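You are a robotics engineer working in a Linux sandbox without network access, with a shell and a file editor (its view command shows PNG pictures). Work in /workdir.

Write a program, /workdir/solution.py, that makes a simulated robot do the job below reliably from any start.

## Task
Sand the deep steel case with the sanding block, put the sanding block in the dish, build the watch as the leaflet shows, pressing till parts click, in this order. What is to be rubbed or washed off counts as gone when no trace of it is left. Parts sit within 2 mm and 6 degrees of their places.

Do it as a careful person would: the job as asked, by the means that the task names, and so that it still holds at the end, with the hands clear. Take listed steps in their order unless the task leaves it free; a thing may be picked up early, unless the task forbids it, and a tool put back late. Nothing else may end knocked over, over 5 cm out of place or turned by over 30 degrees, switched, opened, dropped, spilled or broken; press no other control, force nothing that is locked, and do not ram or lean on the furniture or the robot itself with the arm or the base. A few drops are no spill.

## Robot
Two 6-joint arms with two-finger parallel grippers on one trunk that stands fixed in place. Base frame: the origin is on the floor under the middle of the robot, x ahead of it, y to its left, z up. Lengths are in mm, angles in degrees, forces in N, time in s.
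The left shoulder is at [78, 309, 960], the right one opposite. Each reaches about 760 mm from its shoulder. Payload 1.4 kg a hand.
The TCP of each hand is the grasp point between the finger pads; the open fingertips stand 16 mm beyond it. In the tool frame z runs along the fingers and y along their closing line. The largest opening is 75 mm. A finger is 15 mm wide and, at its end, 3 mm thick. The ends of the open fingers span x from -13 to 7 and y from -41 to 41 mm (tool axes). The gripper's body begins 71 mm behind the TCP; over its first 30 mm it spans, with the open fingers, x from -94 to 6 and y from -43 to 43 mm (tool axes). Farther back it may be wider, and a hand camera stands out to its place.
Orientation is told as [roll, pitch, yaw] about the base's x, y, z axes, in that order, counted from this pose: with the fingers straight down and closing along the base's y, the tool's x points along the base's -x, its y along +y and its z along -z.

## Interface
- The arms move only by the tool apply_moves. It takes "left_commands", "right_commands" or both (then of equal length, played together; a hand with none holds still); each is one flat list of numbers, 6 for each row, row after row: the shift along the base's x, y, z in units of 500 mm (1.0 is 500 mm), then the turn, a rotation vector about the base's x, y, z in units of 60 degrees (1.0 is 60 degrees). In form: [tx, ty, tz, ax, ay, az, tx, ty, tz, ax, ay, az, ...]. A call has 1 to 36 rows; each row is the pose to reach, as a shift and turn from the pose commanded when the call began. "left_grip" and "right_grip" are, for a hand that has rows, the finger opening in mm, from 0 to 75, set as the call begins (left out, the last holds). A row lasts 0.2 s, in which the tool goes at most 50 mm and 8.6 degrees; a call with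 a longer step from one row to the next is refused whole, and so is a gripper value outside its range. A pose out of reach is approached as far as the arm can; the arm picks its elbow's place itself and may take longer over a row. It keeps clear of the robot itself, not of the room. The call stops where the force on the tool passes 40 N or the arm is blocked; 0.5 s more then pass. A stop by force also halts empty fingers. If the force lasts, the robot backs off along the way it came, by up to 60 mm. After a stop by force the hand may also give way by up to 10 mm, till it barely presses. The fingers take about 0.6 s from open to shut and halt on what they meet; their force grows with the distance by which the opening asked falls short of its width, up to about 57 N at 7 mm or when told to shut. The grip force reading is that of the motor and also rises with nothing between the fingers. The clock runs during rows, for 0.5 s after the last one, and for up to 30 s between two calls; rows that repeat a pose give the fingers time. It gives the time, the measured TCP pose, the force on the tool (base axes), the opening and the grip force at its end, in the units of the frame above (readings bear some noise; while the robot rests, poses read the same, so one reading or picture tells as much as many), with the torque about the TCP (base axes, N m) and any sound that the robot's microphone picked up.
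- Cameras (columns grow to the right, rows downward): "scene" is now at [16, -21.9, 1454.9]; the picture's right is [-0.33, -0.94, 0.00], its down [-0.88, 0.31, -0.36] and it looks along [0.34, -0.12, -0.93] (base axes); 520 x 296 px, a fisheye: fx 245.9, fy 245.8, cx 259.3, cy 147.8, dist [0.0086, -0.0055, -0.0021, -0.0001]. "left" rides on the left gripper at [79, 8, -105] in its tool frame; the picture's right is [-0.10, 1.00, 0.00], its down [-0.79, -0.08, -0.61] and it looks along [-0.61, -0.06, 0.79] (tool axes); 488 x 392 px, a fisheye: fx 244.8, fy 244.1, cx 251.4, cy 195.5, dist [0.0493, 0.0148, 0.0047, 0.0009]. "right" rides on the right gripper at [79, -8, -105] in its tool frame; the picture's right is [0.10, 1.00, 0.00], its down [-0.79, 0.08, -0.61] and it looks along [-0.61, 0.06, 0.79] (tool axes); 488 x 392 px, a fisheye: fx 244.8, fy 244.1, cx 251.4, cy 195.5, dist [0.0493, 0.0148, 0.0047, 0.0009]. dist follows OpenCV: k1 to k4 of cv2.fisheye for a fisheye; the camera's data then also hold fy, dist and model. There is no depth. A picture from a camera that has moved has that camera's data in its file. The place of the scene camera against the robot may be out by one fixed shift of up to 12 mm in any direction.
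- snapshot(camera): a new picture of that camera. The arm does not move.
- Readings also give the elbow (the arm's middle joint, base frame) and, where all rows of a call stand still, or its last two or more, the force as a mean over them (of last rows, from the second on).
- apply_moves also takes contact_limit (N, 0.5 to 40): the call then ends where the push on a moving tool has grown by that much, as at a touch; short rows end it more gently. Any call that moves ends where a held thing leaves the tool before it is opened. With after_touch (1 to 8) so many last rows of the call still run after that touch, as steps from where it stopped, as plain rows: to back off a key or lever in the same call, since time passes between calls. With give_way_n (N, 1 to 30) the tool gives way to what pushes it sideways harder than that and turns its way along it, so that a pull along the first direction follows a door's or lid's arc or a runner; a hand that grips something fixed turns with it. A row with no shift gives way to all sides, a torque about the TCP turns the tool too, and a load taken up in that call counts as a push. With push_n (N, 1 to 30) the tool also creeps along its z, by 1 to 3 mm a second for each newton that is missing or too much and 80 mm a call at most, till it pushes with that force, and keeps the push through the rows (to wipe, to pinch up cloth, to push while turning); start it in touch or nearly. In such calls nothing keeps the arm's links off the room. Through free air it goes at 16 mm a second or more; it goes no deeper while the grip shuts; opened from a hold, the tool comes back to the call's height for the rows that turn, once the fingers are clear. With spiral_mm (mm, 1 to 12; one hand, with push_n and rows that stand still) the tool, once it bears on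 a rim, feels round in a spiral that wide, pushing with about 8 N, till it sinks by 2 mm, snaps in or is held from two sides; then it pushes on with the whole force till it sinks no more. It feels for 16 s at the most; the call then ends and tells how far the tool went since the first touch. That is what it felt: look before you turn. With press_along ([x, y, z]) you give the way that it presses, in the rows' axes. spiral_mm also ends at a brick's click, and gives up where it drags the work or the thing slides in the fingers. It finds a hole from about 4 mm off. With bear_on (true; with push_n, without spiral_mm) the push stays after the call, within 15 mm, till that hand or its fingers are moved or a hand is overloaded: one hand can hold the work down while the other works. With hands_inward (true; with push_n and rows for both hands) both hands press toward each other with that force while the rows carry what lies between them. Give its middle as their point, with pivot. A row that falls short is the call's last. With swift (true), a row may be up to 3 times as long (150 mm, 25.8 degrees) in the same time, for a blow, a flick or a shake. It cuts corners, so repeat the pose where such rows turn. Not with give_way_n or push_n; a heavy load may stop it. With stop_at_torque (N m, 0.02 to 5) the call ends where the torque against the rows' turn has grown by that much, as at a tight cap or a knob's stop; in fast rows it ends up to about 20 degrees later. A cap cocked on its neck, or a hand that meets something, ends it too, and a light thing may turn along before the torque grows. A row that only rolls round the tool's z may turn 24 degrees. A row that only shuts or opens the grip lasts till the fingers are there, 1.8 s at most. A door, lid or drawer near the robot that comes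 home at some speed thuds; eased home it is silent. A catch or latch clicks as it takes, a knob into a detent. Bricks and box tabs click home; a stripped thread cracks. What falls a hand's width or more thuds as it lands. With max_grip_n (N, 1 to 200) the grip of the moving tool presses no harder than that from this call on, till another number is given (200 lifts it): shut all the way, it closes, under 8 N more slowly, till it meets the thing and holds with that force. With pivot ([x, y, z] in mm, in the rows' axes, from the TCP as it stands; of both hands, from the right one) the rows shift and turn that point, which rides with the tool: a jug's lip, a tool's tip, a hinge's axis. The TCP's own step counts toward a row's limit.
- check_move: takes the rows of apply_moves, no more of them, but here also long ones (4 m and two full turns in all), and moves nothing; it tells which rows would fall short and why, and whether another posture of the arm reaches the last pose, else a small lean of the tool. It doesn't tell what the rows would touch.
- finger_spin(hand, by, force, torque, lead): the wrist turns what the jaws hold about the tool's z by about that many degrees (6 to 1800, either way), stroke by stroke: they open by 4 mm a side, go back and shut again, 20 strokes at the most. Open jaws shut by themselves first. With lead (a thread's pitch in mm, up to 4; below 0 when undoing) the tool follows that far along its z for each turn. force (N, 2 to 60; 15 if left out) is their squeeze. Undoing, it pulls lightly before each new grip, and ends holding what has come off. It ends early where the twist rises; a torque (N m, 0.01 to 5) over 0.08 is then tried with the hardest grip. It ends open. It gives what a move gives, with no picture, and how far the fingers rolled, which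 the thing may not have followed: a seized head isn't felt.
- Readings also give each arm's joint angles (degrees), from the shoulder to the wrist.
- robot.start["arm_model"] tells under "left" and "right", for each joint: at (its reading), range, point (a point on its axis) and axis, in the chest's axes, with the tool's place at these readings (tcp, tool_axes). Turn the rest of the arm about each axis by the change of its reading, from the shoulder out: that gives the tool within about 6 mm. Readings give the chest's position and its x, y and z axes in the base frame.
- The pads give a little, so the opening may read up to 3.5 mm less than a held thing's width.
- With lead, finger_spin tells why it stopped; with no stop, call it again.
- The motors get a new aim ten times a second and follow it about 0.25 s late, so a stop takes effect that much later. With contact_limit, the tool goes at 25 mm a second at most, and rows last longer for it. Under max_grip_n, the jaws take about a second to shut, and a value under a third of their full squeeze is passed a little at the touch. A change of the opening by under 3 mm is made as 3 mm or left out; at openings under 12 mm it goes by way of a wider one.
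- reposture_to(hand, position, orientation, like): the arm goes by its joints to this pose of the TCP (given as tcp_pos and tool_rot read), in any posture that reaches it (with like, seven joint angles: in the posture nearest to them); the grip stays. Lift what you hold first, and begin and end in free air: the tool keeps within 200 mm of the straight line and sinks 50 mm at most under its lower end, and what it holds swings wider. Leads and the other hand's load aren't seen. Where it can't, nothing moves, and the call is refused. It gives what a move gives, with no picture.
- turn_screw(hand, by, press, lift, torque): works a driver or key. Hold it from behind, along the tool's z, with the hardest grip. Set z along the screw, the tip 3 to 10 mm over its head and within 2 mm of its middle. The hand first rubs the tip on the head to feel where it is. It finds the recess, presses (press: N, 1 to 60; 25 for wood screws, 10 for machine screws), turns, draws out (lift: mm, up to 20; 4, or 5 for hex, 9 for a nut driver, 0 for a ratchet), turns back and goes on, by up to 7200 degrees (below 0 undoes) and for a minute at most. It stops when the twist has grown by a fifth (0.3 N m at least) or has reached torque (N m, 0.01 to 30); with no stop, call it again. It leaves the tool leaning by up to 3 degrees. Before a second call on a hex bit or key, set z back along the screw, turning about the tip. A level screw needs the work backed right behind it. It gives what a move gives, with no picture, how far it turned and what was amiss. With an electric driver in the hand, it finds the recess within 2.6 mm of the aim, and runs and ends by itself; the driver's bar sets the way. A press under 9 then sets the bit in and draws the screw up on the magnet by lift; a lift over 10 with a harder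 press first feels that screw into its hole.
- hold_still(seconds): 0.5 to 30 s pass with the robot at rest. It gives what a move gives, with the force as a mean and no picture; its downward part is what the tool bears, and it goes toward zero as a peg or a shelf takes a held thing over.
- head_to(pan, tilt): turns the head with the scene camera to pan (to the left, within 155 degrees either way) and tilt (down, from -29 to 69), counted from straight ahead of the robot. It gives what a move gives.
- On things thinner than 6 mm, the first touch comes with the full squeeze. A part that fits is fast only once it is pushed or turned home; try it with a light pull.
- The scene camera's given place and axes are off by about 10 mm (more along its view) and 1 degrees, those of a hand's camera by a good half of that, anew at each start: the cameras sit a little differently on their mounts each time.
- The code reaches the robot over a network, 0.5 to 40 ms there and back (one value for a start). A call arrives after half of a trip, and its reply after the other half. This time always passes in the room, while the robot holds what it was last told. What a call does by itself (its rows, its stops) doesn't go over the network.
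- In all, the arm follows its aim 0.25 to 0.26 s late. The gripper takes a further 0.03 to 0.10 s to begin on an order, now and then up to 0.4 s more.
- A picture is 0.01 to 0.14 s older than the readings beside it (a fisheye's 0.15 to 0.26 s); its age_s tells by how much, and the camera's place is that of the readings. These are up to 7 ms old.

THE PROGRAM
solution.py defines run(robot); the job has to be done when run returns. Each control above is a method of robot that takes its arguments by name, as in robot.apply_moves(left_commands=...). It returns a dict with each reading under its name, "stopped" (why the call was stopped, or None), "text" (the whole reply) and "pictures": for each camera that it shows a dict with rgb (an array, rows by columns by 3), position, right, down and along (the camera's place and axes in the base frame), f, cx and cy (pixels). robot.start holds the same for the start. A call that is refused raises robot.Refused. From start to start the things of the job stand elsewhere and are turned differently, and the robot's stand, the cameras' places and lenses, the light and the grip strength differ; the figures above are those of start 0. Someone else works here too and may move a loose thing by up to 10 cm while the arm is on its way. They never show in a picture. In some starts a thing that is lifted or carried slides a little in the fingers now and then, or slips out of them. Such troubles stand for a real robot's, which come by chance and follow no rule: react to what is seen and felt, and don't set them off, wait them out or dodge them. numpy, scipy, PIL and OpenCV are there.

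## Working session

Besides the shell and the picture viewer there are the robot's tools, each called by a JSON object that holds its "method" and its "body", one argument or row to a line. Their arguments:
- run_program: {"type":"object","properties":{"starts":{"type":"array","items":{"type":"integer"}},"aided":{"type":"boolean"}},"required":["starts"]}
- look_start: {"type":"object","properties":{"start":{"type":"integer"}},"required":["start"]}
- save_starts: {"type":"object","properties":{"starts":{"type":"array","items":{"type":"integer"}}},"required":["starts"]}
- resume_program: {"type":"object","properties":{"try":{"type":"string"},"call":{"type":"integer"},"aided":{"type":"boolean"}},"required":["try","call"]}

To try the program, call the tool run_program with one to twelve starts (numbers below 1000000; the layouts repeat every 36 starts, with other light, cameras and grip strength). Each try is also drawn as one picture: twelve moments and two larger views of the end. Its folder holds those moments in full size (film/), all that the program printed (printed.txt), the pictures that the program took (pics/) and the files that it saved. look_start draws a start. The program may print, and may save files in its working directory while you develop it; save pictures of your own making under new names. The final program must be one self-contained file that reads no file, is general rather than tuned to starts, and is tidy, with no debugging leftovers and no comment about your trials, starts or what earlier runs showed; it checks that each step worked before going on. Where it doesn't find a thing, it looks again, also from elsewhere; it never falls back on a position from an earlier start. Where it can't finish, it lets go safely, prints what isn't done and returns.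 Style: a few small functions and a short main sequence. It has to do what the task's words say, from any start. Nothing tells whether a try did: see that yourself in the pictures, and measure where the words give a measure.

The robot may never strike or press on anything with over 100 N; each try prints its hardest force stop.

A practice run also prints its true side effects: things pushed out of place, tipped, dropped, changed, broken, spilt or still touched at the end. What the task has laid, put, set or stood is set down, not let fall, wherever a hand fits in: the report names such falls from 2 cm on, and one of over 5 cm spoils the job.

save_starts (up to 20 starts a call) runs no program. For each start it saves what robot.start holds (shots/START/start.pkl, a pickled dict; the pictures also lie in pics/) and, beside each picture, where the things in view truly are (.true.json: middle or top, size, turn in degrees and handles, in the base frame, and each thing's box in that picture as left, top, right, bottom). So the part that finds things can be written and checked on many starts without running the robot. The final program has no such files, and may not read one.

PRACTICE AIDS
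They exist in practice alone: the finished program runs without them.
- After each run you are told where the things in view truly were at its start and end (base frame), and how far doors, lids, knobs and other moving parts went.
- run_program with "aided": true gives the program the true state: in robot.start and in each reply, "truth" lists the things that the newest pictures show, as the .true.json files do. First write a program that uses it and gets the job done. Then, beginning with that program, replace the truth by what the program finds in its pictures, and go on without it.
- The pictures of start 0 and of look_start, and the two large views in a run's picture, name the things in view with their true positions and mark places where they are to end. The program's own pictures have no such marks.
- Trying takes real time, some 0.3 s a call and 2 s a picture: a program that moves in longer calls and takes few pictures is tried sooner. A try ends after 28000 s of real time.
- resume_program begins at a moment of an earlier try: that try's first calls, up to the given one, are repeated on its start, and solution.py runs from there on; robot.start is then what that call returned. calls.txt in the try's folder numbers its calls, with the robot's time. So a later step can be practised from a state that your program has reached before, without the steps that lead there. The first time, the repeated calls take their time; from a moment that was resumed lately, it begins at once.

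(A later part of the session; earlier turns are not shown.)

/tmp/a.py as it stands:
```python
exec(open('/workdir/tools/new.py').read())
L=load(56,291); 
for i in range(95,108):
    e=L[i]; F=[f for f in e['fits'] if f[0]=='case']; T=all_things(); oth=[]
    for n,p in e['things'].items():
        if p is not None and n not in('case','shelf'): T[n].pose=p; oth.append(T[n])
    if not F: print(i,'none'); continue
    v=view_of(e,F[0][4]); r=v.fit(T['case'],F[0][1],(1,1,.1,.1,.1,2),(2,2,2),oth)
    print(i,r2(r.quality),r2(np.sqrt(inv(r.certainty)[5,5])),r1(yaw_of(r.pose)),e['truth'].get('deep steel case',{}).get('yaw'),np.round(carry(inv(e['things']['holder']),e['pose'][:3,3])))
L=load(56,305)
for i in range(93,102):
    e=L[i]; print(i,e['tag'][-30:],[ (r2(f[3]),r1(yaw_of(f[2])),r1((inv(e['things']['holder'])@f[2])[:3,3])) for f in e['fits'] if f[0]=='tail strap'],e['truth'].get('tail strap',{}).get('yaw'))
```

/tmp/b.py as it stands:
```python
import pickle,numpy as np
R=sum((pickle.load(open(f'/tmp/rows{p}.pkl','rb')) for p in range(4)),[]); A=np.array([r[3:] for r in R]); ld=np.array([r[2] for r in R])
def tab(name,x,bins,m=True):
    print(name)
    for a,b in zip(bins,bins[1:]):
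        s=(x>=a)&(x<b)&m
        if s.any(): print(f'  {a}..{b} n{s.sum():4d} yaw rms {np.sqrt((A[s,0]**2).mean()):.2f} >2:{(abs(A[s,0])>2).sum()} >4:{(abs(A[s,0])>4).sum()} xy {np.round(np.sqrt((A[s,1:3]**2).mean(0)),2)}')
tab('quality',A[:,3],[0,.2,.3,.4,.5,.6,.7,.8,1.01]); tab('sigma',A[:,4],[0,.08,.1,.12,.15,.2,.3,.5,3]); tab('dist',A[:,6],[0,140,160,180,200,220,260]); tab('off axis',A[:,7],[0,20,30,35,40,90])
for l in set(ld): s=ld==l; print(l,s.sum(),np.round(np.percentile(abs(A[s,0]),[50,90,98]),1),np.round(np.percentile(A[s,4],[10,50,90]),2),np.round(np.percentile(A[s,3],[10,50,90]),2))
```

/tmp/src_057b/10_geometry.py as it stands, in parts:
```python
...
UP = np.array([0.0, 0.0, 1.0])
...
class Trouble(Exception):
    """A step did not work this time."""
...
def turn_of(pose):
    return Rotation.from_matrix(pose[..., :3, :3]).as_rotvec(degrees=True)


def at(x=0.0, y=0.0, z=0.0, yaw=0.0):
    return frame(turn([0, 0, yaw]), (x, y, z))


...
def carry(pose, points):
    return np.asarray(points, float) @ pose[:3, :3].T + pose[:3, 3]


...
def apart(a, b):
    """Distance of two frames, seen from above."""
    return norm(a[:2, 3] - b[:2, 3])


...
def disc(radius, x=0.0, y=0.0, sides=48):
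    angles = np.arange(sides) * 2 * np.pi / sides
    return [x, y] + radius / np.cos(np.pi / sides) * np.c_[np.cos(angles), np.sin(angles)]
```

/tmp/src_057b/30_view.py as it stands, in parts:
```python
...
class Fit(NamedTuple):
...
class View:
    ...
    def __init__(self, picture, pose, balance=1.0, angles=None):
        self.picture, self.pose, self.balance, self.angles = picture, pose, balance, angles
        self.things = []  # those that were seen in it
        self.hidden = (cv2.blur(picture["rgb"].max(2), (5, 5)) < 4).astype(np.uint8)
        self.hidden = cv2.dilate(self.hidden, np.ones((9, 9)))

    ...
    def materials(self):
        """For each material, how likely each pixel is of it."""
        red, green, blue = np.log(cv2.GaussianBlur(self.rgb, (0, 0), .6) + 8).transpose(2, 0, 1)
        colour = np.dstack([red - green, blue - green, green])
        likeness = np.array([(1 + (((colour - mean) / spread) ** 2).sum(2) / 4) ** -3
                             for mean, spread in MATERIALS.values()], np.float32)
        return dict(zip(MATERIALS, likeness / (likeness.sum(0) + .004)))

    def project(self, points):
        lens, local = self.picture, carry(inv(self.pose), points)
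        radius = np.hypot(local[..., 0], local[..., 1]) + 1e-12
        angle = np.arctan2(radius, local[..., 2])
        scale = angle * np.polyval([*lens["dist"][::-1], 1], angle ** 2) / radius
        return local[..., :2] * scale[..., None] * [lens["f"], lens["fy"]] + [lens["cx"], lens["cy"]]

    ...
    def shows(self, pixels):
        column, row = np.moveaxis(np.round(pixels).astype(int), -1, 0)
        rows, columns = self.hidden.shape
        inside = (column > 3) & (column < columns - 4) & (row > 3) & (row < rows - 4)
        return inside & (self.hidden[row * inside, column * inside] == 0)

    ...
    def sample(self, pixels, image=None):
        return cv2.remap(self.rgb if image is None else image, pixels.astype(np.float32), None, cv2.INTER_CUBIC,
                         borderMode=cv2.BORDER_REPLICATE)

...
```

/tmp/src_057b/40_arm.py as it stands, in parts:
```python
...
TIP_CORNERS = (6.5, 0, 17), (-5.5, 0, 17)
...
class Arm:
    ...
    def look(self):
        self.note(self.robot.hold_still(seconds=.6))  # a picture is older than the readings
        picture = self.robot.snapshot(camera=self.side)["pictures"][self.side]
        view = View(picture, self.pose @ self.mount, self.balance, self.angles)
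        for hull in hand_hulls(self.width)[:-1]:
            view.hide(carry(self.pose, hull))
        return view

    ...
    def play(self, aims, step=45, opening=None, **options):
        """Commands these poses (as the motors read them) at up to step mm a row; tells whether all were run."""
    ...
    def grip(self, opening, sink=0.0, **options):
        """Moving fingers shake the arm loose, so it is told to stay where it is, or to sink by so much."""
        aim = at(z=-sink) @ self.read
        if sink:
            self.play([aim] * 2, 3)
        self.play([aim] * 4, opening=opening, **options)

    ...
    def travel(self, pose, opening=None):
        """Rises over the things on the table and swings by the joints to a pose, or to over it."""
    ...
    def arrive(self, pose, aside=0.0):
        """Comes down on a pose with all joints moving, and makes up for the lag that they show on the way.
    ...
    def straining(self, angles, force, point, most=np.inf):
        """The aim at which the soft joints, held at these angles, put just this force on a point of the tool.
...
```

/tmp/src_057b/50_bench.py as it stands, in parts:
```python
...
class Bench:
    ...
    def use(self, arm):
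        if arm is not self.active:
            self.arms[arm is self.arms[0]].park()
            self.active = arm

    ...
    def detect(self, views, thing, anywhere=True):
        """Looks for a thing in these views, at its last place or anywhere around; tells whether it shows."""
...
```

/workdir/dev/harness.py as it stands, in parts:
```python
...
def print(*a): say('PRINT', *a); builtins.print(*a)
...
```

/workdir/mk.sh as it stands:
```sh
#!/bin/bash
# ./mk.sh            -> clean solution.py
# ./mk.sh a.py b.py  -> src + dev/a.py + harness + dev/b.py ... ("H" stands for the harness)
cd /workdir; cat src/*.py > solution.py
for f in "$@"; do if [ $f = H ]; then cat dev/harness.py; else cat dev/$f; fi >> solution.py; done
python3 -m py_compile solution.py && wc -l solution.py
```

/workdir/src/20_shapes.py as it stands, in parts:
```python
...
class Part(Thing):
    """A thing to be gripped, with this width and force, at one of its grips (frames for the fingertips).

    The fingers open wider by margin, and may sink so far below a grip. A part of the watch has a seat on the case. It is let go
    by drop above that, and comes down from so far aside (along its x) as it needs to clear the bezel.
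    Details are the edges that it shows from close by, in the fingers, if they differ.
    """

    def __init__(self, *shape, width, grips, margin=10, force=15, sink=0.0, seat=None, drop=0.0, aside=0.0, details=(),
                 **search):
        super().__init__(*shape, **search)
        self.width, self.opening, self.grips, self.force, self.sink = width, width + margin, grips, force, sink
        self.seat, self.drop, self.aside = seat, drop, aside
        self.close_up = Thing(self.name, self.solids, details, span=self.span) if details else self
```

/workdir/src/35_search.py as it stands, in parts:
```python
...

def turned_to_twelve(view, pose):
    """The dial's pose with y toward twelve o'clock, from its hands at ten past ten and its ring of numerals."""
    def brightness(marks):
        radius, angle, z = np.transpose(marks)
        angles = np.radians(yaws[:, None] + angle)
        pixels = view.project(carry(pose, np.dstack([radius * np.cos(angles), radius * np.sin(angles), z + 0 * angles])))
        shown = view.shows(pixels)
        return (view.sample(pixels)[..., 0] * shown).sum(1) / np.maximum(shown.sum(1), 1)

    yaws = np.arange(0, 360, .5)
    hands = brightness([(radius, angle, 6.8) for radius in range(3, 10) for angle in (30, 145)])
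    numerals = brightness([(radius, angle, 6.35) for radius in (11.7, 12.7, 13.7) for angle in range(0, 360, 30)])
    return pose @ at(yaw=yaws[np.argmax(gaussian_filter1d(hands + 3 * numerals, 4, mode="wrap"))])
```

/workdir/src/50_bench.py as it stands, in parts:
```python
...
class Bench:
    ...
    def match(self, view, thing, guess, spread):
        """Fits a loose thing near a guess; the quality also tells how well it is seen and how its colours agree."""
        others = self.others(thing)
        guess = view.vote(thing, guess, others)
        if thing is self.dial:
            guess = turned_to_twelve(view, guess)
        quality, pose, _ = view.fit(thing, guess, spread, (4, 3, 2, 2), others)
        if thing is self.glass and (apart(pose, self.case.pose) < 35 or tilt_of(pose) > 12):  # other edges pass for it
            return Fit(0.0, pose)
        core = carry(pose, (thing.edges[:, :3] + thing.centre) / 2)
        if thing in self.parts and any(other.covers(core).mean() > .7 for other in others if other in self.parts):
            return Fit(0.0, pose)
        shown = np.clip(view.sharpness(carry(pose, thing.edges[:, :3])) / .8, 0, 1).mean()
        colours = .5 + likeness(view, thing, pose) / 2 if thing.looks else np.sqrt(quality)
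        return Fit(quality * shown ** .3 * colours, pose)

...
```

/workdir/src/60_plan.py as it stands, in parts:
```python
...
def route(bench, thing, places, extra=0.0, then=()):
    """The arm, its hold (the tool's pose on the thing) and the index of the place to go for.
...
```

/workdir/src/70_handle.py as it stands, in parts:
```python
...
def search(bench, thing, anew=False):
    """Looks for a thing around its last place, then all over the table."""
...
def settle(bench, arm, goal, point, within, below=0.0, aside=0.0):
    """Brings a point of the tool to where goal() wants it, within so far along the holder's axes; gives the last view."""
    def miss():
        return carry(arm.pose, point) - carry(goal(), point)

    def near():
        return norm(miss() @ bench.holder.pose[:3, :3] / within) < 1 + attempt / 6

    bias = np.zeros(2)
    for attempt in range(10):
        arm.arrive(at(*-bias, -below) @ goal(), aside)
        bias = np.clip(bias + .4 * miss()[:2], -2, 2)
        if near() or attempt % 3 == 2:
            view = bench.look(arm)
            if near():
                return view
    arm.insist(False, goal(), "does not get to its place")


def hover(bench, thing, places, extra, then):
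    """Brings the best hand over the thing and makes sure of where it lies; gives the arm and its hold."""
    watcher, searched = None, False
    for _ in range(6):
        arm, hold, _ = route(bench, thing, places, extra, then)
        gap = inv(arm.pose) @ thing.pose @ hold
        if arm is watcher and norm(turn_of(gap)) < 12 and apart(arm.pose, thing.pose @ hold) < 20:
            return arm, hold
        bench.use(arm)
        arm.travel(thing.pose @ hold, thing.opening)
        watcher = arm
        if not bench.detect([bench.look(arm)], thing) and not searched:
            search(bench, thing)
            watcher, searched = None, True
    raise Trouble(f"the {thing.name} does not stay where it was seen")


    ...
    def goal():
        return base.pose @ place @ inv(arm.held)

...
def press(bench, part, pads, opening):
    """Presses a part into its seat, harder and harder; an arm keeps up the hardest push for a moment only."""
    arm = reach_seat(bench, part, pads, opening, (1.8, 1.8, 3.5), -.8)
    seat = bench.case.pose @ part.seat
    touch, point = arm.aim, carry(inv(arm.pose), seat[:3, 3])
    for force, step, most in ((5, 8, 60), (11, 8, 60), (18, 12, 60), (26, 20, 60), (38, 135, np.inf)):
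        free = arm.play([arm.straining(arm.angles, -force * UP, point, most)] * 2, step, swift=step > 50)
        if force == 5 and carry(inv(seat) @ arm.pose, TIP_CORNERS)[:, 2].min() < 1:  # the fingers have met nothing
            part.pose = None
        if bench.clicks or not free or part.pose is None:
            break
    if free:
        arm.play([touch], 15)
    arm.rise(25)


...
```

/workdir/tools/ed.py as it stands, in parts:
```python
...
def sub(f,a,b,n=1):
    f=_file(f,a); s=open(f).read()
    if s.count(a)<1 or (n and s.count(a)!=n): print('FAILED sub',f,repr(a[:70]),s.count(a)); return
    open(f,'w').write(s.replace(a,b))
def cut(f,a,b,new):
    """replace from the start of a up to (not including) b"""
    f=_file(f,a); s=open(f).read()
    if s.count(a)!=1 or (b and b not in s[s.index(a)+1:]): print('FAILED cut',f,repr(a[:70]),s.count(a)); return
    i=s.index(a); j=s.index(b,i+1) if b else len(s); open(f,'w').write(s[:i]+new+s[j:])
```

```bash
cd /workdir && sed -n 126,200p dev/harness.py && sed -n 1,60p src/30_view.py
```

```text
TAGS = 'survey search look_at hover take land let_go set_aside fetch press rust_left rub sand_quarter sand clear_dish put_block_away drop_in click_in pinch sweep spin_dial align fit_dial fit_cover straighten fit_strap finish'.split()
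for _n in TAGS:
    if _n in globals() and _n not in ('look_at', 'hover', 'fetch'): globals()[_n] = traced(globals()[_n], _n)
TAGS += ['settle', 'lay_on_case']
_rl = rust_left
def rust_left(*a):
    m = _rl(*a); b = BENCH[0]; arm = b.holding(b.block); say('RUST', r1(m), 'tip', arm and r1(carry(inv(arm.held), TIP))); return m
_grip = Arm.grip
def grip(s, w, *a, **k):
    p = s.read; _grip(s, w, *a, **k); say('  grip', r1(w), '->', s.width, 'drift', r1((s.read - p)[:3, 3]))
Arm.grip = grip
_play = Arm.play
def play(s, aims, *a, **k):
    r = _play(s, aims, *a, **k)
    L = traceback.sys._getframe(1).f_locals
    if traceback.sys._getframe(1).f_code.co_name == 'press' and a and a[0] != 15:
        say('  stage', L['force'], 'tip', r1(carry(inv(L['seat']) @ s.pose, TIP_CORNERS)[:, 2].min()), 'F', SPY[0].last[s.side + '_wrist_force'])
    if traceback.sys._getframe(1).f_code.co_name == 'rub' and 'side' in L and aims[0] is not L.get('_') and a[0] != 20:
        rel = inv(L['spot']) @ s.pose @ s.held
        say('stroke', r1(rel[:3, 3]), r1(turn_of(rel))[:2], r1(L['across']), r1(L['drags'][L['side']]), 'end', L['side'], SPY[0].last[s.side + '_wrist_force'])
    return r
Arm.play = play
def tr(tag):
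    S = SPY[0].seen; out = []
    for n in ('deep steel case', 'dial movement', 'domed watch glass', 'fluted bezel', 'buckle strap', 'tail strap'):
        t = S.get(n)
        if t and HOLDER and norm((t['centre'] - HOLDER[0])[:2]) < (100 if 'strap' in n else 30):
            c = np.subtract(t['centre'], HOLDER[0]); z = np.subtract(t['foot_top_z'], 740)
            out.append(f"{n.split()[0 if 'strap' in n or 'dial' in n else -1]} {c[0]:.0f},{c[1]:.0f} y{t['yaw']:.0f} t{t['tilt']:.0f} z{z[0]:.0f}..{z[1]:.0f}")
    say('TR', tag, ' | '.join(out))
_press = press
def press(b, part, *a):
    tr('before'); _press(b, part, *a); b.active.look(); tr(f'after clicks {b.clicks}')
STATES = []; STEP = [0]; _persist = persist
def state_of(b):
    return dict(call=CALLS[0], step=STEP[0], clock=CLOCK[0], holder=HOLDER[:], start=b.start0, bare=np.packbits(b.bare), active=b.active and b.active.side,
        loose=[t.name for t in b.parts], things={t.name: {k: v for k, v in vars(t).items() if k in ('pose', 'fitted')} for t in b.things},
        arms=[{k: (v and v.name if k == 'load' else list(v) if isinstance(v, list) else v) for k, v in vars(a).items() if k not in ('robot', 'chain')} for a in b.arms])
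def persist(step, *a, **k):
    if [f.name for f in traceback.extract_stack()].count('persist') > 1 or traceback.extract_stack()[-2].name != 'run': return _persist(step, *a, **k)
    STEP[0] += 1
    if RESUME and STEP[0] < RESUME['step']: return
    if STEP[0] > LAST_STEP: return
    STATES.append(state_of(BENCH[0])); say(f'STEP {STEP[0]} @{CALLS[0]}')
    return _persist(step, *a, **k)
RESUME = None; LAST_STEP = 99; CLOCK_LIMIT = 2600
_init2 = Bench.__init__
def init2(s, robot):
    if not RESUME:
        s.start0 = {k: v for k, v in robot.start.items() if k in ('arm_model', 'chest position')}; return _init2(s, robot)
    R = RESUME; robot.start = {**robot.start, **R['start'], 'pictures': {'left': 0, 'right': 0}}; s.start0 = R['start']
    f, n = Arm.find_mount, Arm.note; Arm.find_mount = lambda a, p: None; Arm.note = lambda a, r: setattr(a, 'read', None)
    _init2(s, robot); Arm.find_mount, Arm.note = f, n
    T = {t.name: t for t in s.things}; HOLDER[:] = R['holder']; CALLS[0] = R['call']; CLOCK[0] = R['clock']
    for n, d in R['things'].items(): vars(T[n]).update(d)
    for a, d in zip(s.arms, R['arms']): vars(a).update({'clicks': 0, 'lags': [], **d}); a.load = a.load and T[a.load]
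    s.parts = [T[n] for n in R['loose']]; s.bare = np.unpackbits(R['bare'])[:s.bare.size].reshape(s.bare.shape); s.active = next((a for a in s.arms if a.side == R['active']), None)
Bench.__init__ = init2
_run = run
def run(robot):
    t = time.process_time()
    try: _run(Spy(robot))
    except Exception: say(traceback.format_exc()); builtins.print('CRASH', traceback.format_exc().splitlines()[-1])
    finally:
        say('END cpu', time.process_time() - t)
        say('MAXRSS MB', resource.getrusage(resource.RUSAGE_SELF).ru_maxrss // 1024)
        pickle.dump(LOG, open('log.pkl', 'wb')); pickle.dump(STATES, open('states.pkl', 'wb'))

# ------------------------------------------------------------------ pictures

TABLE_COLOUR = np.array([130.0, 152.0, 182.0])  # pictures are balanced so that the table looks like this
# Each material's log(red / green), log(blue / green) and log(green), and how much these vary
MATERIALS = {"table": ((-.13, .16, 5.0), (.04, .05, .35)), "yellow": ((.02, -.7, 5.3), (.08, .2, .4)),
             "dark": ((-.03, .05, 4.4), (.04, .07, .3)), "wood": ((.14, -.19, 4.85), (.045, .055, .6)),
             "leather": ((.165, -.03, 4.3), (.05, .045, .35)), "white": ((-.03, .03, 5.45), (.04, .05, .2)),
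             "blue": ((-.3, .45, 4.4), (.11, .13, .35)), "grey": ((.02, -.07, 5.0), (.04, .05, .15))}


def colour_balance(view):
    """The gain that gives the table, the bluest of the large things in view, its colour."""
    colours = view.picture["rgb"][view.hidden == 0] + 1.0
    colours = colours[colours.sum(1) > 200]
    blueness = (colours[:, 2] - colours[:, 0]) / colours.sum(1)
    return TABLE_COLOUR / np.median(colours[blueness > np.percentile(blueness, 85)], 0)


def camera_pose(picture):
    left, _, right = np.linalg.svd(np.array([picture["right"], picture["down"], picture["along"]]).T)
    return frame(left @ right, picture["position"])


class Fit(NamedTuple):
    quality: float  # the share of the thing's edges that show at this pose
    pose: np.ndarray
    certainty: np.ndarray = None  # the inverse of the pose's covariance


def best_of(fits):
    return max(fits, key=lambda fit: fit.quality, default=Fit(0.0, None))


class View:
    """A fisheye picture with the camera's pose in the room."""

    def __init__(self, picture, pose, balance=1.0, angles=None):
        self.picture, self.pose, self.balance, self.angles = picture, pose, balance, angles
        self.things = []  # those that were seen in it
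        self.hidden = (cv2.blur(picture["rgb"].max(2), (5, 5)) < 4).astype(np.uint8)
        self.hidden = cv2.dilate(self.hidden, np.ones((9, 9)))

    @cached_property
    def rgb(self):
        return (self.picture["rgb"] * self.balance).astype(np.float32)

    @cached_property
    def materials(self):
        """For each material, how likely each pixel is of it."""
        red, green, blue = np.log(cv2.GaussianBlur(self.rgb, (0, 0), .6) + 8).transpose(2, 0, 1)
        colour = np.dstack([red - green, blue - green, green])
        likeness = np.array([(1 + (((colour - mean) / spread) ** 2).sum(2) / 4) ** -3
                             for mean, spread in MATERIALS.values()], np.float32)
        return dict(zip(MATERIALS, likeness / (likeness.sum(0) + .004)))

    def project(self, points):
        lens, local = self.picture, carry(inv(self.pose), points)
        radius = np.hypot(local[..., 0], local[..., 1]) + 1e-12
        angle = np.arctan2(radius, local[..., 2])
```

```bash
cd /workdir && python3 - <<'E'
import glob,re,numpy as np,collections
D=collections.defaultdict(list)
for p in sorted(glob.glob('runs/0[45]*/log.txt')):
    if int(p[5:8])<48: continue
    part=None
    for l in open(p):
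        m=re.search(r'> press (glass|bezel|buckle|tail)',l)
        if m: part=m[1]
        m=re.search(r'stage (\d+) tip (\S+)',l)
        if m: D[part,int(m[1])].append(float(m[2]))
for k in sorted(D): print(k,len(D[k]),np.round(np.percentile(D[k],[0,3,10,50,90,100]),1))
E
```

```text
('bezel', 5) 26 [-3.  -2.6  1.3  6.1  7.3 13.7]
('bezel', 11) 23 [-4.  -3.8  0.9  4.4  6.4 12. ]
('bezel', 18) 23 [-5.5 -5.4  0.   3.8  5.7 10.2]
('bezel', 26) 20 [-5.6 -5.5 -1.3  3.5  5.6  9.6]
('bezel', 38) 20 [-6.9 -5.1 -2.6  5.2  9.5 10.5]
('buckle', 5) 15 [ 9.8  9.9 10.  10.6 11.4 13.1]
('buckle', 11) 15 [ 7.9  8.   8.1  9.1 10.5 12. ]
('buckle', 18) 14 [ 7.1  7.3  7.7  8.8  9.7 10. ]
('buckle', 26) 13 [6.5 6.8 7.4 7.9 9.6 9.7]
('buckle', 38) 11 [ 0.2  0.9  2.6 13.8 16.4 16.8]
('glass', 5) 17 [3.3 3.3 3.5 4.6 5.4 5.7]
('glass', 11) 17 [1.6 1.7 2.  3.1 4.5 5. ]
('glass', 18) 17 [0.4 0.4 0.8 2.8 4.  4.2]
('glass', 26) 17 [0.4 0.4 0.7 2.4 3.9 4.1]
('glass', 38) 15 [2.5 2.6 2.8 5.5 8.2 8.3]
('tail', 5) 14 [ 9.4  9.7 10.2 11.  11.5 11.7]
('tail', 11) 14 [ 7.3  7.8  8.6  9.1 10.1 10.2]
('tail', 18) 10 [ 7.2  7.3  7.5  8.7 10.1 10.2]
('tail', 26) 8 [ 7.7  7.8  8.2  9.1 10.2 10.2]
('tail', 38) 8 [12.9 12.9 13.  13.4 14.2 14.8]
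```

```bash
cd /workdir && diff -r /tmp/src_057b src | grep -c '^>' ; diff -r /tmp/src_057b src | grep '^>' | cut -c1-150
```

```text
9
>     The fingers open wider by margin, and may sink so far below a grip. A part of the watch has a seat on the case. It is let go
>     def __init__(self, *shape, width, grips, margin=10, force=15, sink=0.0, seat=None, drop=0.0, aside=0.0, details=(),
>                  **search):
>         self.width, self.opening, self.grips, self.force, self.sink = width, width + margin, grips, force, sink
>                 22, HALF_TURN, width=24.5, grips=side_grips(7.5, [0]), margin=22, force=200)
>         return pose_costs(arm, poses[:, None] @ holds, thing.opening - 1, heights)
>         arm.travel(thing.pose @ hold, thing.opening)
>         arm.grip(thing.opening)
>     arm.grip(thing.opening - 1)
```

```bash
cd /workdir && sed -n 60,100p src/30_view.py && grep -n "def disc" -A6 src/10_geometry.py && python3 - <<'E'
exec(open('tools/ed.py').read())
cut('20','    """A thing to be gripped, with this width','\n    def __init__(self, *shape','''    """A thing to be gripped, with this width and force, at one of its grips (frames for the fingertips).

    The fingers open wider by margin, and may sink so far below a grip. A part of the watch has a seat on
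    the case. It is let go by drop above that, and comes down from so far aside (along its x) as it needs to
    clear the bezel. Details are the edges that it shows from close by, in the fingers, if they differ.
    """
''')
sub('70','''        if force == 5 and carry(inv(seat) @ arm.pose, TIP_CORNERS)[:, 2].min() < 1:  # the fingers have met nothing
            part.pose = None
        if bench.clicks or not free or part.pose is None:
            break
''','''        sunk = pads[0][2, 3] - carry(inv(seat) @ arm.pose, TIP_CORNERS)[:, 2].min()
        if sunk > give:  # the fingers have met nothing
            part.pose = None
        if bench.clicks or not free or part.pose is None:
            break
''')
sub('70','''    for force, step, most in ((5, 8, 60), (11, 8, 60), (18, 12, 60), (26, 20, 60), (38, 135, np.inf)):
        free = arm.play([arm.straining(arm.angles, -force * UP, point, most)] * 2, step, swift=step > 50)
''','''    for force, step, give in ((5, 8, 3.3), (11, 8, 6), (18, 12, 6.5), (26, 20, 6.5), (38, 135, np.inf)):
        free = arm.play([arm.straining(arm.angles, -force * UP, point, max(60, 4 * step - 20))] * 2, step, swift=step > 50)
''')
E
```

```text
        angle = np.arctan2(radius, local[..., 2])
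        scale = angle * np.polyval([*lens["dist"][::-1], 1], angle ** 2) / radius
        return local[..., :2] * scale[..., None] * [lens["f"], lens["fy"]] + [lens["cx"], lens["cy"]]

    def hide(self, corners):
        hull = cv2.convexHull(np.round(self.project(corners)).astype(np.int32))
        cv2.fillConvexPoly(self.hidden, hull, 1)
        cv2.polylines(self.hidden, [hull], True, 1, 4)

    def shows(self, pixels):
        column, row = np.moveaxis(np.round(pixels).astype(int), -1, 0)
        rows, columns = self.hidden.shape
        inside = (column > 3) & (column < columns - 4) & (row > 3) & (row < rows - 4)
        return inside & (self.hidden[row * inside, column * inside] == 0)

    def sharpness(self, points):
        """How many pixels a square millimetre of a level face covers there."""
        sight = self.pose[:3, 3] - points
        return self.shows(self.project(points)) * self.picture["f"] ** 2 * sight[..., 2] / norm(sight, axis=-1) ** 3

    def sample(self, pixels, image=None):
        return cv2.remap(self.rgb if image is None else image, pixels.astype(np.float32), None, cv2.INTER_CUBIC,
                         borderMode=cv2.BORDER_REPLICATE)

    def visible_edges(self, thing, pose, others):
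        """The thing's edge samples that the camera can see, and how many it could see at best."""
        eye = carry(inv(pose), self.pose[:3, 3])
        sight = thing.edges[:, :3] - eye
        edges = thing.edges[(thing.edges[:, 6:9] * sight).sum(1) * (thing.edges[:, 9:12] * sight).sum(1) < 0]
        for solid in thing.solids:
            edges = edges[~solid.hides(edges[:, :3], eye, -.4)]
        possible = len(edges)
        edges = edges[self.shows(self.project(carry(pose, edges[:, :3])))]
        for other in others:
            back = inv(other.pose)
            for solid in other.solids:
                edges = edges[~solid.hides(carry(back @ pose, edges[:, :3]), carry(back, self.pose[:3, 3]), -.3)]
        return edges, possible

    def contrasts(self, edges, pose, reach):
        """Each edge sample's pixel and normal, and how strongly the edge shows at steps along that normal."""
101:def disc(radius, x=0.0, y=0.0, sides=48):
102-    angles = np.arange(sides) * 2 * np.pi / sides
103-    return [x, y] + radius / np.cos(np.pi / sides) * np.c_[np.cos(angles), np.sin(angles)]
104-
```

```bash
cd /workdir && python3 - <<'E'
exec(open('tools/ed.py').read())
cut('70','    for force, step, give in','    if free:\n        arm.play([touch]','''    for force, step, give in ((5, 8, 3.3), (11, 8, 6), (18, 12, 6.5), (26, 20, 6.5), (38, 135, np.inf)):
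        swift = step > 50
        free = arm.play([arm.straining(arm.angles, -force * UP, point, np.inf if swift else 60)] * 2, step, swift=swift)
        if bench.clicks or not free:
            break
        if carry(inv(seat) @ arm.pose, TIP_CORNERS)[:, 2].min() < pads[0][2, 3] - give:  # the fingers have met nothing
            part.pose = None
            break
''')
sub('35','''def turned_to_twelve(view, pose):''','''def golden(view, pose):
    """The share of the bezel's top that is of its colour."""
    pixels = view.project(carry(pose, np.insert(disc(20.7), 2, 6.7, 1)))
    shares = view.sample(pixels[None], view.materials["wood"] + view.materials["yellow"])[0, view.shows(pixels)]
    return shares.sum() / max(len(shares), 1)


def turned_to_twelve(view, pose):''')
sub('50','''        core = carry(pose, (thing.edges''','''        if thing is self.bezel and apart(pose, self.case.pose) < 8 and golden(view, pose) < .67:
            return Fit(0.0, pose)
        core = carry(pose, (thing.edges''')
cut('70','''    watcher, searched = None, False
    for _ in range(6):''','    raise Trouble(f"the {thing.name} does not stay','''    watcher, searched = None, False
    for attempt in range(6):
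        arm, hold, _ = route(bench, thing, places, extra, then)
        there = norm(turn_of(inv(arm.pose) @ thing.pose @ hold)) < 12 and apart(arm.pose, thing.pose @ hold) < 20
        if arm is not watcher or not there:
            bench.use(arm)
            arm.travel(thing.pose @ hold, thing.opening)
        if arm is watcher and (there or attempt > 2):
            return arm, hold
        watcher = arm
        if not bench.detect([bench.look(arm)], thing) and not searched:
            search(bench, thing)
            watcher, searched = None, True
''')
sub('70','''    """Brings a point of the tool to where goal() wants it, within so far along the holder's axes; gives the last view."""
''','''    """Brings a point of the tool to where goal() wants it, within so far along the holder's axes; gives the last view.

    The way down is first tried out in free air, as it changes how the joints lie in their play.
    """
''')
sub('70','''    bias = np.zeros(2)
    for attempt in range(10):''','''    arm.arrive(at(*7 * UP + aside / 2) @ goal(), aside)
    bench.look(arm)
    bias = np.zeros(2)
    for attempt in range(10):''')
E
sed -n '/^def settle/,/^def take/p' src/70_handle.py; cat dev/nosand.py
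```

```text
def settle(bench, arm, goal, point, within, below=0.0, aside=0.0):
    """Brings a point of the tool to where goal() wants it, within so far along the holder's axes; gives the last view.

    The way down is first tried out in free air, as it changes how the joints lie in their play.
    """
    def miss():
        return carry(arm.pose, point) - carry(goal(), point)

    def near():
        return norm(miss() @ bench.holder.pose[:3, :3] / within) < 1 + attempt / 6

    arm.arrive(at(*7 * UP + aside / 2) @ goal(), aside)
    bench.look(arm)
    bias = np.zeros(2)
    for attempt in range(10):
        arm.arrive(at(*-bias, -below) @ goal(), aside)
        bias = np.clip(bias + .4 * miss()[:2], -2, 2)
        if near() or attempt % 3 == 2:
            view = bench.look(arm)
            if near():
                return view
    arm.insist(False, goal(), "does not get to its place")


def hover(bench, thing, places, extra, then):
    """Brings the best hand over the thing and makes sure of where it lies; gives the arm and its hold."""
    watcher, searched = None, False
    for attempt in range(6):
        arm, hold, _ = route(bench, thing, places, extra, then)
        there = norm(turn_of(inv(arm.pose) @ thing.pose @ hold)) < 12 and apart(arm.pose, thing.pose @ hold) < 20
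        if arm is not watcher or not there:
            bench.use(arm)
            arm.travel(thing.pose @ hold, thing.opening)
        if arm is watcher and (there or attempt > 2):
            return arm, hold
        watcher = arm
        if not bench.detect([bench.look(arm)], thing) and not searched:
            search(bench, thing)
            watcher, searched = None, True
    raise Trouble(f"the {thing.name} does not stay where it was seen")


def take(bench, thing, places, extra, then):

def sand(bench): pass
```

```bash
cd /workdir && ls dev/*.py | tr '\n' ' '; echo 'CLOCK_LIMIT = 1700' > dev/lim.py; ./mk.sh nosand.py H lim.py
```

```text
dev/an1.py dev/an2.py dev/arm0.py dev/b1.py dev/ba.py dev/ba2.py dev/cal1.py dev/cal2.py dev/cal3.py dev/cal4.py dev/cal5.py dev/cam.py dev/core0.py dev/core1.py dev/core2.py dev/cy0.py dev/cy1.py dev/cy2.py dev/cy3.py dev/cy4.py dev/cy5.py dev/cy6.py dev/cy7.py dev/d1.py dev/d2.py dev/d3.py dev/e1.py dev/e10.py dev/e11.py dev/e12.py dev/e13.py dev/e2.py dev/e3.py dev/e4.py dev/e5.py dev/e6.py dev/e7.py dev/e8.py dev/e9.py dev/e_body.py dev/e_drift.py dev/g1.py dev/g2.py dev/g3.py dev/g4.py dev/g5.py dev/g6.py dev/g7.py dev/geom0.py dev/h1.py dev/h2.py dev/h3.py dev/h4.py dev/h5.py dev/h6.py dev/h7.py dev/h8.py dev/harness.py dev/hv.py dev/k1.py dev/k2.py dev/k3.py dev/k4.py dev/kin.py dev/ld0.py dev/ld1.py dev/lib0.py dev/m1.py dev/m2.py dev/m3.py dev/nosand.py dev/o1.py dev/o2.py dev/o3.py dev/o4.py dev/o5.py dev/o6.py dev/ortho.py dev/p1.py dev/p2.py dev/p3.py dev/p4.py dev/p5.py dev/p6.py dev/p7.py dev/p8.py dev/p9.py dev/prof.py dev/pv.py dev/q1.py dev/q2.py dev/q3.py dev/r1.py dev/r10.py dev/r11.py dev/r2.py dev/r3.py dev/r4.py dev/r5.py dev/r6.py dev/r7.py dev/r8.py dev/r9.py dev/ru.py dev/ru2.py dev/ru3.py dev/ru4.py dev/ru5.py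 dev/ru6.py dev/ru7.py dev/ru8.py dev/ru9.py dev/rust.py dev/s1.py dev/s2.py dev/s3.py dev/s4.py dev/s5.py dev/s6.py dev/s7.py dev/s8.py dev/t1.py dev/t2.py dev/t3.py dev/t4.py dev/t5.py dev/t6.py dev/t7.py dev/t8.py dev/tie1.py dev/vis.py dev/x1.py dev/x2.py dev/x3.py dev/x4.py dev/x5.py dev/x6.py dev/x7.py dev/x_body.py dev/x_dial.py dev/x_drift.py dev/y1.py dev/y2.py dev/yaws.py 1901 solution.py
```

{"method": "run_program", "body": {
  "starts": [292,305,310,307],
  "aided": true
}}

```text
start 292: the program ran to its end; ended at 1704 s after 922 calls; force stops 0; side effects: ww rest tipped; ww tail on the floor; ww buckle is still touched; picture: runs/058_start292/film.png
truly, at the start (base frame, mm): sanding block middle [355.0, -197.0, 751.0], turned -165.0 degrees; deep steel case middle [522.0, -100.0, 768.0], turned -90.0 degrees; dish top [530.0, -325.0, 744.0], turned -90.0 degrees; movement ring middle [444.0, 130.0, 759.0], turned -93.0 degrees; dial movement middle [440.0, 61.0, 760.0], turned -163.0 degrees; domed watch glass middle [388.0, 133.0, 759.0], turned -93.0 degrees; fluted bezel middle [384.0, 63.0, 760.0], turned -93.0 degrees; buckle strap middle [355.0, -288.0, 753.0], turned 7.0 degrees; tail strap middle [428.0, -305.0, 759.0], turned -90.0 degrees; strap rest middle [406.0, -306.0, 748.0], turned -90.0 degrees; dish middle [530.0, -325.0, 747.0], turned -90.0 degrees; watch leaflet middle [701.0, -178.0, 873.0], turned -89.0 degrees; watch parts board middle [414.0, 97.0, 749.0], turned -93.0 degrees; red tin middle [440.0, -545.0, 752.0], turned -80.0 degrees
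truly, at the end (base frame, mm): sanding block middle [531.0, -325.0, 755.0], turned -180.0 degrees; deep steel case middle [523.0, -99.0, 768.0], turned -91.0 degrees; dish top [530.0, -325.0, 744.0], turned -90.0 degrees; dial movement middle [520.0, -100.0, 768.0], turned -93.0 degrees; domed watch glass middle [520.0, -99.0, 774.0], turned 143.0 degrees; fluted bezel middle [520.0, -99.0, 775.0], turned -95.0 degrees; tail strap middle [408.0, -334.0, 2.0], turned 143.0 degrees; watch parts board middle [413.0, 96.0, 749.0], turned -93.0 degrees; watch leaflet middle [701.0, -178.0, 873.0], turned -89.0 degrees; parcel box left front ear middle [418.0, -642.0, 741.0], turned to -0.0 degrees (shut 90.0, open 0.0); dish middle [530.0, -325.0, 747.0], turned -90.0 degrees; strap carton middle [560.0, -550.0, 749.0], turned -6.0 degrees; parcel box left side middle [511.0, -642.0, 741.0], turned to 0.0 degrees (shut 90.0, open 0.0); parcel box inner wall middle [371.0, -770.0, 741.0], turned to 0.0 degrees (shut 90.0, open 0.0); parcel box wall top middle [396.0, -770.0, 741.0], turned to -0.0 degrees (shut 90.0, open 0.0); parcel box front wall middle [421.0, -770.0, 741.0], turned to -0.0 degrees (shut 90.0, open 0.0)
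truly, parts that move: parcel box left front ear turns from 90 (shut) to 0 (open) degrees: -0 at the start, -0 to -0 on the way, -0 at the end; parcel box left side turns from 90 (shut) to 0 (open) degrees: 0 at the start, 0 to 0 on the way, 0 at the end; parcel box left back ear turns from 90 (shut) to 0 (open) degrees: 0 at the start, 0 to 0 on the way, 0 at the end; parcel box inner wall turns from 90 (shut) to 0 (open) degrees: 0 at the start, 0 to 0 on the way, 0 at the end; parcel box wall top turns from 90 (shut) to 0 (open) degrees: -0 at the start, -0 to -0 on the way, -0 at the end; parcel box front wall turns from 90 (shut) to 0 (open) degrees: -0 at the start, -0 to -0 on the way, -0 at the end
the right arm can't reach
the fingers missed the buckle strap
the fingers missed the buckle strap
the buckle strap is not to be seen
the buckle strap is not to be seen
the buckle strap is not to be seen
the buckle strap is not to be seen
the buckle strap is not to be seen
CRASH RuntimeError: clock limit

start 305: the program ran to its end; ended at 1118 s after 723 calls; force stops 0; side effects: none; picture: runs/058_start305/film.png
truly, at the start (base frame, mm): sanding block middle [510.0, 44.0, 751.0], turned 124.0 degrees; deep steel case middle [572.0, 0.0, 768.0], turned -90.0 degrees; dish top [580.0, -225.0, 744.0], turned -90.0 degrees; movement ring middle [523.0, 236.0, 759.0], turned -57.0 degrees; dial movement middle [561.0, 177.0, 760.0], turned -127.0 degrees; domed watch glass middle [476.0, 205.0, 759.0], turned -57.0 degrees; fluted bezel middle [514.0, 147.0, 760.0], turned -57.0 degrees; buckle strap middle [466.0, -45.0, 742.0], turned -137.0 degrees; tail strap middle [467.0, -240.0, 759.0], turned -64.0 degrees; strap rest middle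 [448.0, -251.0, 748.0], turned -64.0 degrees; dish middle [580.0, -225.0, 747.0], turned -90.0 degrees; watch parts board middle [518.0, 191.0, 749.0], turned -57.0 degrees; red tin middle [490.0, -445.0, 752.0], turned -80.0 degrees
truly, at the end (base frame, mm): sanding block middle [578.0, -226.0, 755.0], turned 0.0 degrees; deep steel case middle [573.0, 0.0, 768.0], turned -91.0 degrees; dish top [580.0, -225.0, 744.0], turned -90.0 degrees; dial movement middle [570.0, 1.0, 768.0], turned -89.0 degrees; domed watch glass middle [570.0, 0.0, 774.0], turned -149.0 degrees; fluted bezel middle [570.0, 0.0, 775.0], turned -148.0 degrees; buckle strap middle [572.0, 67.0, 764.0], turned -91.0 degrees; tail strap middle [568.0, -80.0, 764.0], turned -92.0 degrees; red tin middle [490.0, -445.0, 752.0], turned -80.0 degrees; parcel box left front ear middle [468.0, -542.0, 741.0], turned to -0.0 degrees (shut 90.0, open 0.0); strap rest middle [448.0, -251.0, 748.0], turned -64.0 degrees; parcel box inner wall middle [421.0, -670.0, 741.0], turned to 0.0 degrees (shut 90.0, open 0.0); parcel box wall top middle [446.0, -670.0, 741.0], turned to -0.0 degrees (shut 90.0, open 0.0); parcel box left side middle [561.0, -542.0, 741.0], turned to 0.0 degrees (shut 90.0, open 0.0); parcel box front wall middle [471.0, -670.0, 741.0], turned to -0.0 degrees (shut 90.0, open 0.0); watch parts board middle [518.0, 191.0, 749.0], turned -57.0 degrees
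truly, parts that move: parcel box left front ear turns from 90 (shut) to 0 (open) degrees: -0 at the start, -0 to -0 on the way, -0 at the end; parcel box inner wall turns from 90 (shut) to 0 (open) degrees: 0 at the start, 0 to 0 on the way, 0 at the end; parcel box wall top turns from 90 (shut) to 0 (open) degrees: -0 at the start, -0 to -0 on the way, -0 at the end; parcel box left side turns from 90 (shut) to 0 (open) degrees: 0 at the start, 0 to 0 on the way, 0 at the end; parcel box front wall turns from 90 (shut) to 0 (open) degrees: -0 at the start, -0 to -0 on the way, -0 at the end; parcel box left back ear turns from 90 (shut) to 0 (open) degrees: 0 at the start, 0 to 0 on the way, 0 at the end; parcel box left lid wing turns from 90 (shut) to 0 (open) degrees: 0 at the start, 0 to 0 on the way, 0 at the end

start 310: the program ran to its end; ended at 1055 s after 674 calls; force stops 0; side effects: none; picture: runs/058_start310/film.png
truly, at the start (base frame, mm): sanding block middle [491.0, 33.0, 751.0], turned 103.0 degrees; deep steel case middle [572.0, 50.0, 768.0], turned -90.0 degrees; dish top [580.0, -175.0, 744.0], turned -90.0 degrees; movement ring middle [498.0, 237.0, 759.0], turned -93.0 degrees; dial movement middle [494.0, 167.0, 760.0], turned -163.0 degrees; domed watch glass middle [442.0, 240.0, 759.0], turned -93.0 degrees; fluted bezel middle [438.0, 170.0, 760.0], turned -93.0 degrees; buckle strap middle [404.0, -131.0, 755.0], turned 11.0 degrees; tail strap middle [475.0, -106.0, 759.0], turned -63.0 degrees; watch parts board middle [468.0, 204.0, 749.0], turned -93.0 degrees; strap rest middle [455.0, -117.0, 748.0], turned -63.0 degrees; dish middle [580.0, -175.0, 747.0], turned -90.0 degrees; red tin middle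 [490.0, -395.0, 752.0], turned -80.0 degrees
truly, at the end (base frame, mm): sanding block middle [578.0, -174.0, 755.0], turned -58.0 degrees; deep steel case middle [572.0, 49.0, 768.0], turned -94.0 degrees; dish top [580.0, -175.0, 744.0], turned -90.0 degrees; dial movement middle [570.0, 49.0, 768.0], turned -94.0 degrees; domed watch glass middle [570.0, 49.0, 774.0], turned -38.0 degrees; fluted bezel middle [570.0, 49.0, 775.0], turned -126.0 degrees; buckle strap middle [577.0, 115.0, 764.0], turned -97.0 degrees; tail strap middle [563.0, -32.0, 764.0], turned -95.0 degrees; red tin middle [490.0, -395.0, 752.0], turned -80.0 degrees; parcel box left front ear middle [468.0, -492.0, 741.0], turned to -0.0 degrees (shut 90.0, open 0.0); parcel box inner wall middle [421.0, -620.0, 741.0], turned to 0.0 degrees (shut 90.0, open 0.0); parcel box wall top middle [446.0, -620.0, 741.0], turned to -0.0 degrees (shut 90.0, open 0.0); parcel box front wall middle [471.0, -620.0, 741.0], turned to -0.0 degrees (shut 90.0, open 0.0); watch parts board middle [468.0, 204.0, 749.0], turned -93.0 degrees; parcel box left side middle [561.0, -492.0, 741.0], turned to 0.0 degrees (shut 90.0, open 0.0); strap rest middle [455.0, -117.0, 748.0], turned -63.0 degrees
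truly, parts that move: parcel box left front ear turns from 90 (shut) to 0 (open) degrees: -0 at the start, -0 to -0 on the way, -0 at the end; parcel box inner wall turns from 90 (shut) to 0 (open) degrees: 0 at the start, 0 to 0 on the way, 0 at the end; parcel box wall top turns from 90 (shut) to 0 (open) degrees: -0 at the start, -0 to -0 on the way, -0 at the end; parcel box front wall turns from 90 (shut) to 0 (open) degrees: -0 at the start, -0 to -0 on the way, -0 at the end; parcel box left side turns from 90 (shut) to 0 (open) degrees: 0 at the start, 0 to 0 on the way, 0 at the end; parcel box left back ear turns from 90 (shut) to 0 (open) degrees: 0 at the start, 0 to 0 on the way, 0 at the end

start 307: the program ran to its end; ended at 1705 s after 1045 calls; force stops 0; side effects: none; picture: runs/058_start307/film.png
truly, at the start (base frame, mm): sanding block middle [384.0, -10.0, 751.0], turned 52.0 degrees; deep steel case middle [572.0, -50.0, 768.0], turned -90.0 degrees; dish top [580.0, -275.0, 744.0], turned -90.0 degrees; movement ring middle [523.0, 194.0, 759.0], turned -104.0 degrees; dial movement middle [506.0, 126.0, 760.0], turned -174.0 degrees; domed watch glass middle [468.0, 208.0, 759.0], turned -104.0 degrees; fluted bezel middle [451.0, 140.0, 760.0], turned -104.0 degrees; buckle strap middle [481.0, -12.0, 742.0], turned 128.0 degrees; tail strap middle [455.0, -183.0, 759.0], turned -81.0 degrees; strap rest middle [434.0, -188.0, 748.0], turned -81.0 degrees; dish middle [580.0, -275.0, 747.0], turned -90.0 degrees; watch parts board middle [487.0, 167.0, 749.0], turned -104.0 degrees
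truly, at the end (base frame, mm): sanding block middle [581.0, -277.0, 755.0], turned 90.0 degrees; deep steel case middle [573.0, -50.0, 768.0], turned -89.0 degrees; dish top [580.0, -275.0, 744.0], turned -90.0 degrees; dial movement middle [571.0, -50.0, 768.0], turned -88.0 degrees; domed watch glass middle [571.0, -50.0, 774.0], turned -134.0 degrees; fluted bezel middle [571.0, -50.0, 775.0], turned -104.0 degrees; buckle strap middle [569.0, 16.0, 765.0], turned -88.0 degrees; tail strap middle [455.0, -183.0, 759.0], turned -81.0 degrees; dish middle [580.0, -275.0, 747.0], turned -90.0 degrees; strap rest middle [434.0, -188.0, 748.0], turned -81.0 degrees; red tin middle [490.0, -495.0, 752.0], turned -80.0 degrees; watch leaflet middle [760.0, -174.0, 873.0], turned -83.0 degrees; strap carton middle [610.0, -500.0, 749.0], turned -6.0 degrees; parcel box left front ear middle [468.0, -592.0, 741.0], turned to -0.0 degrees (shut 90.0, open 0.0); parcel box left side middle [561.0, -592.0, 741.0], turned to 0.0 degrees (shut 90.0, open 0.0); parcel box left back ear middle [651.0, -592.0, 741.0], turned to 0.0 degrees (shut 90.0, open 0.0)
truly, parts that move: parcel box left front ear turns from 90 (shut) to 0 (open) degrees: -0 at the start, -0 to -0 on the way, -0 at the end; parcel box inner wall turns from 90 (shut) to 0 (open) degrees: 0 at the start, 0 to 0 on the way, 0 at the end; parcel box left side turns from 90 (shut) to 0 (open) degrees: 0 at the start, 0 to 0 on the way, 0 at the end; parcel box wall top turns from 90 (shut) to 0 (open) degrees: -0 at the start, -0 to -0 on the way, -0 at the end; parcel box left back ear turns from 90 (shut) to 0 (open) degrees: 0 at the start, 0 to 0 on the way, 0 at the end
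the buckle strap did not click
the fingers missed the buckle strap
CRASH RuntimeError: clock limit
```

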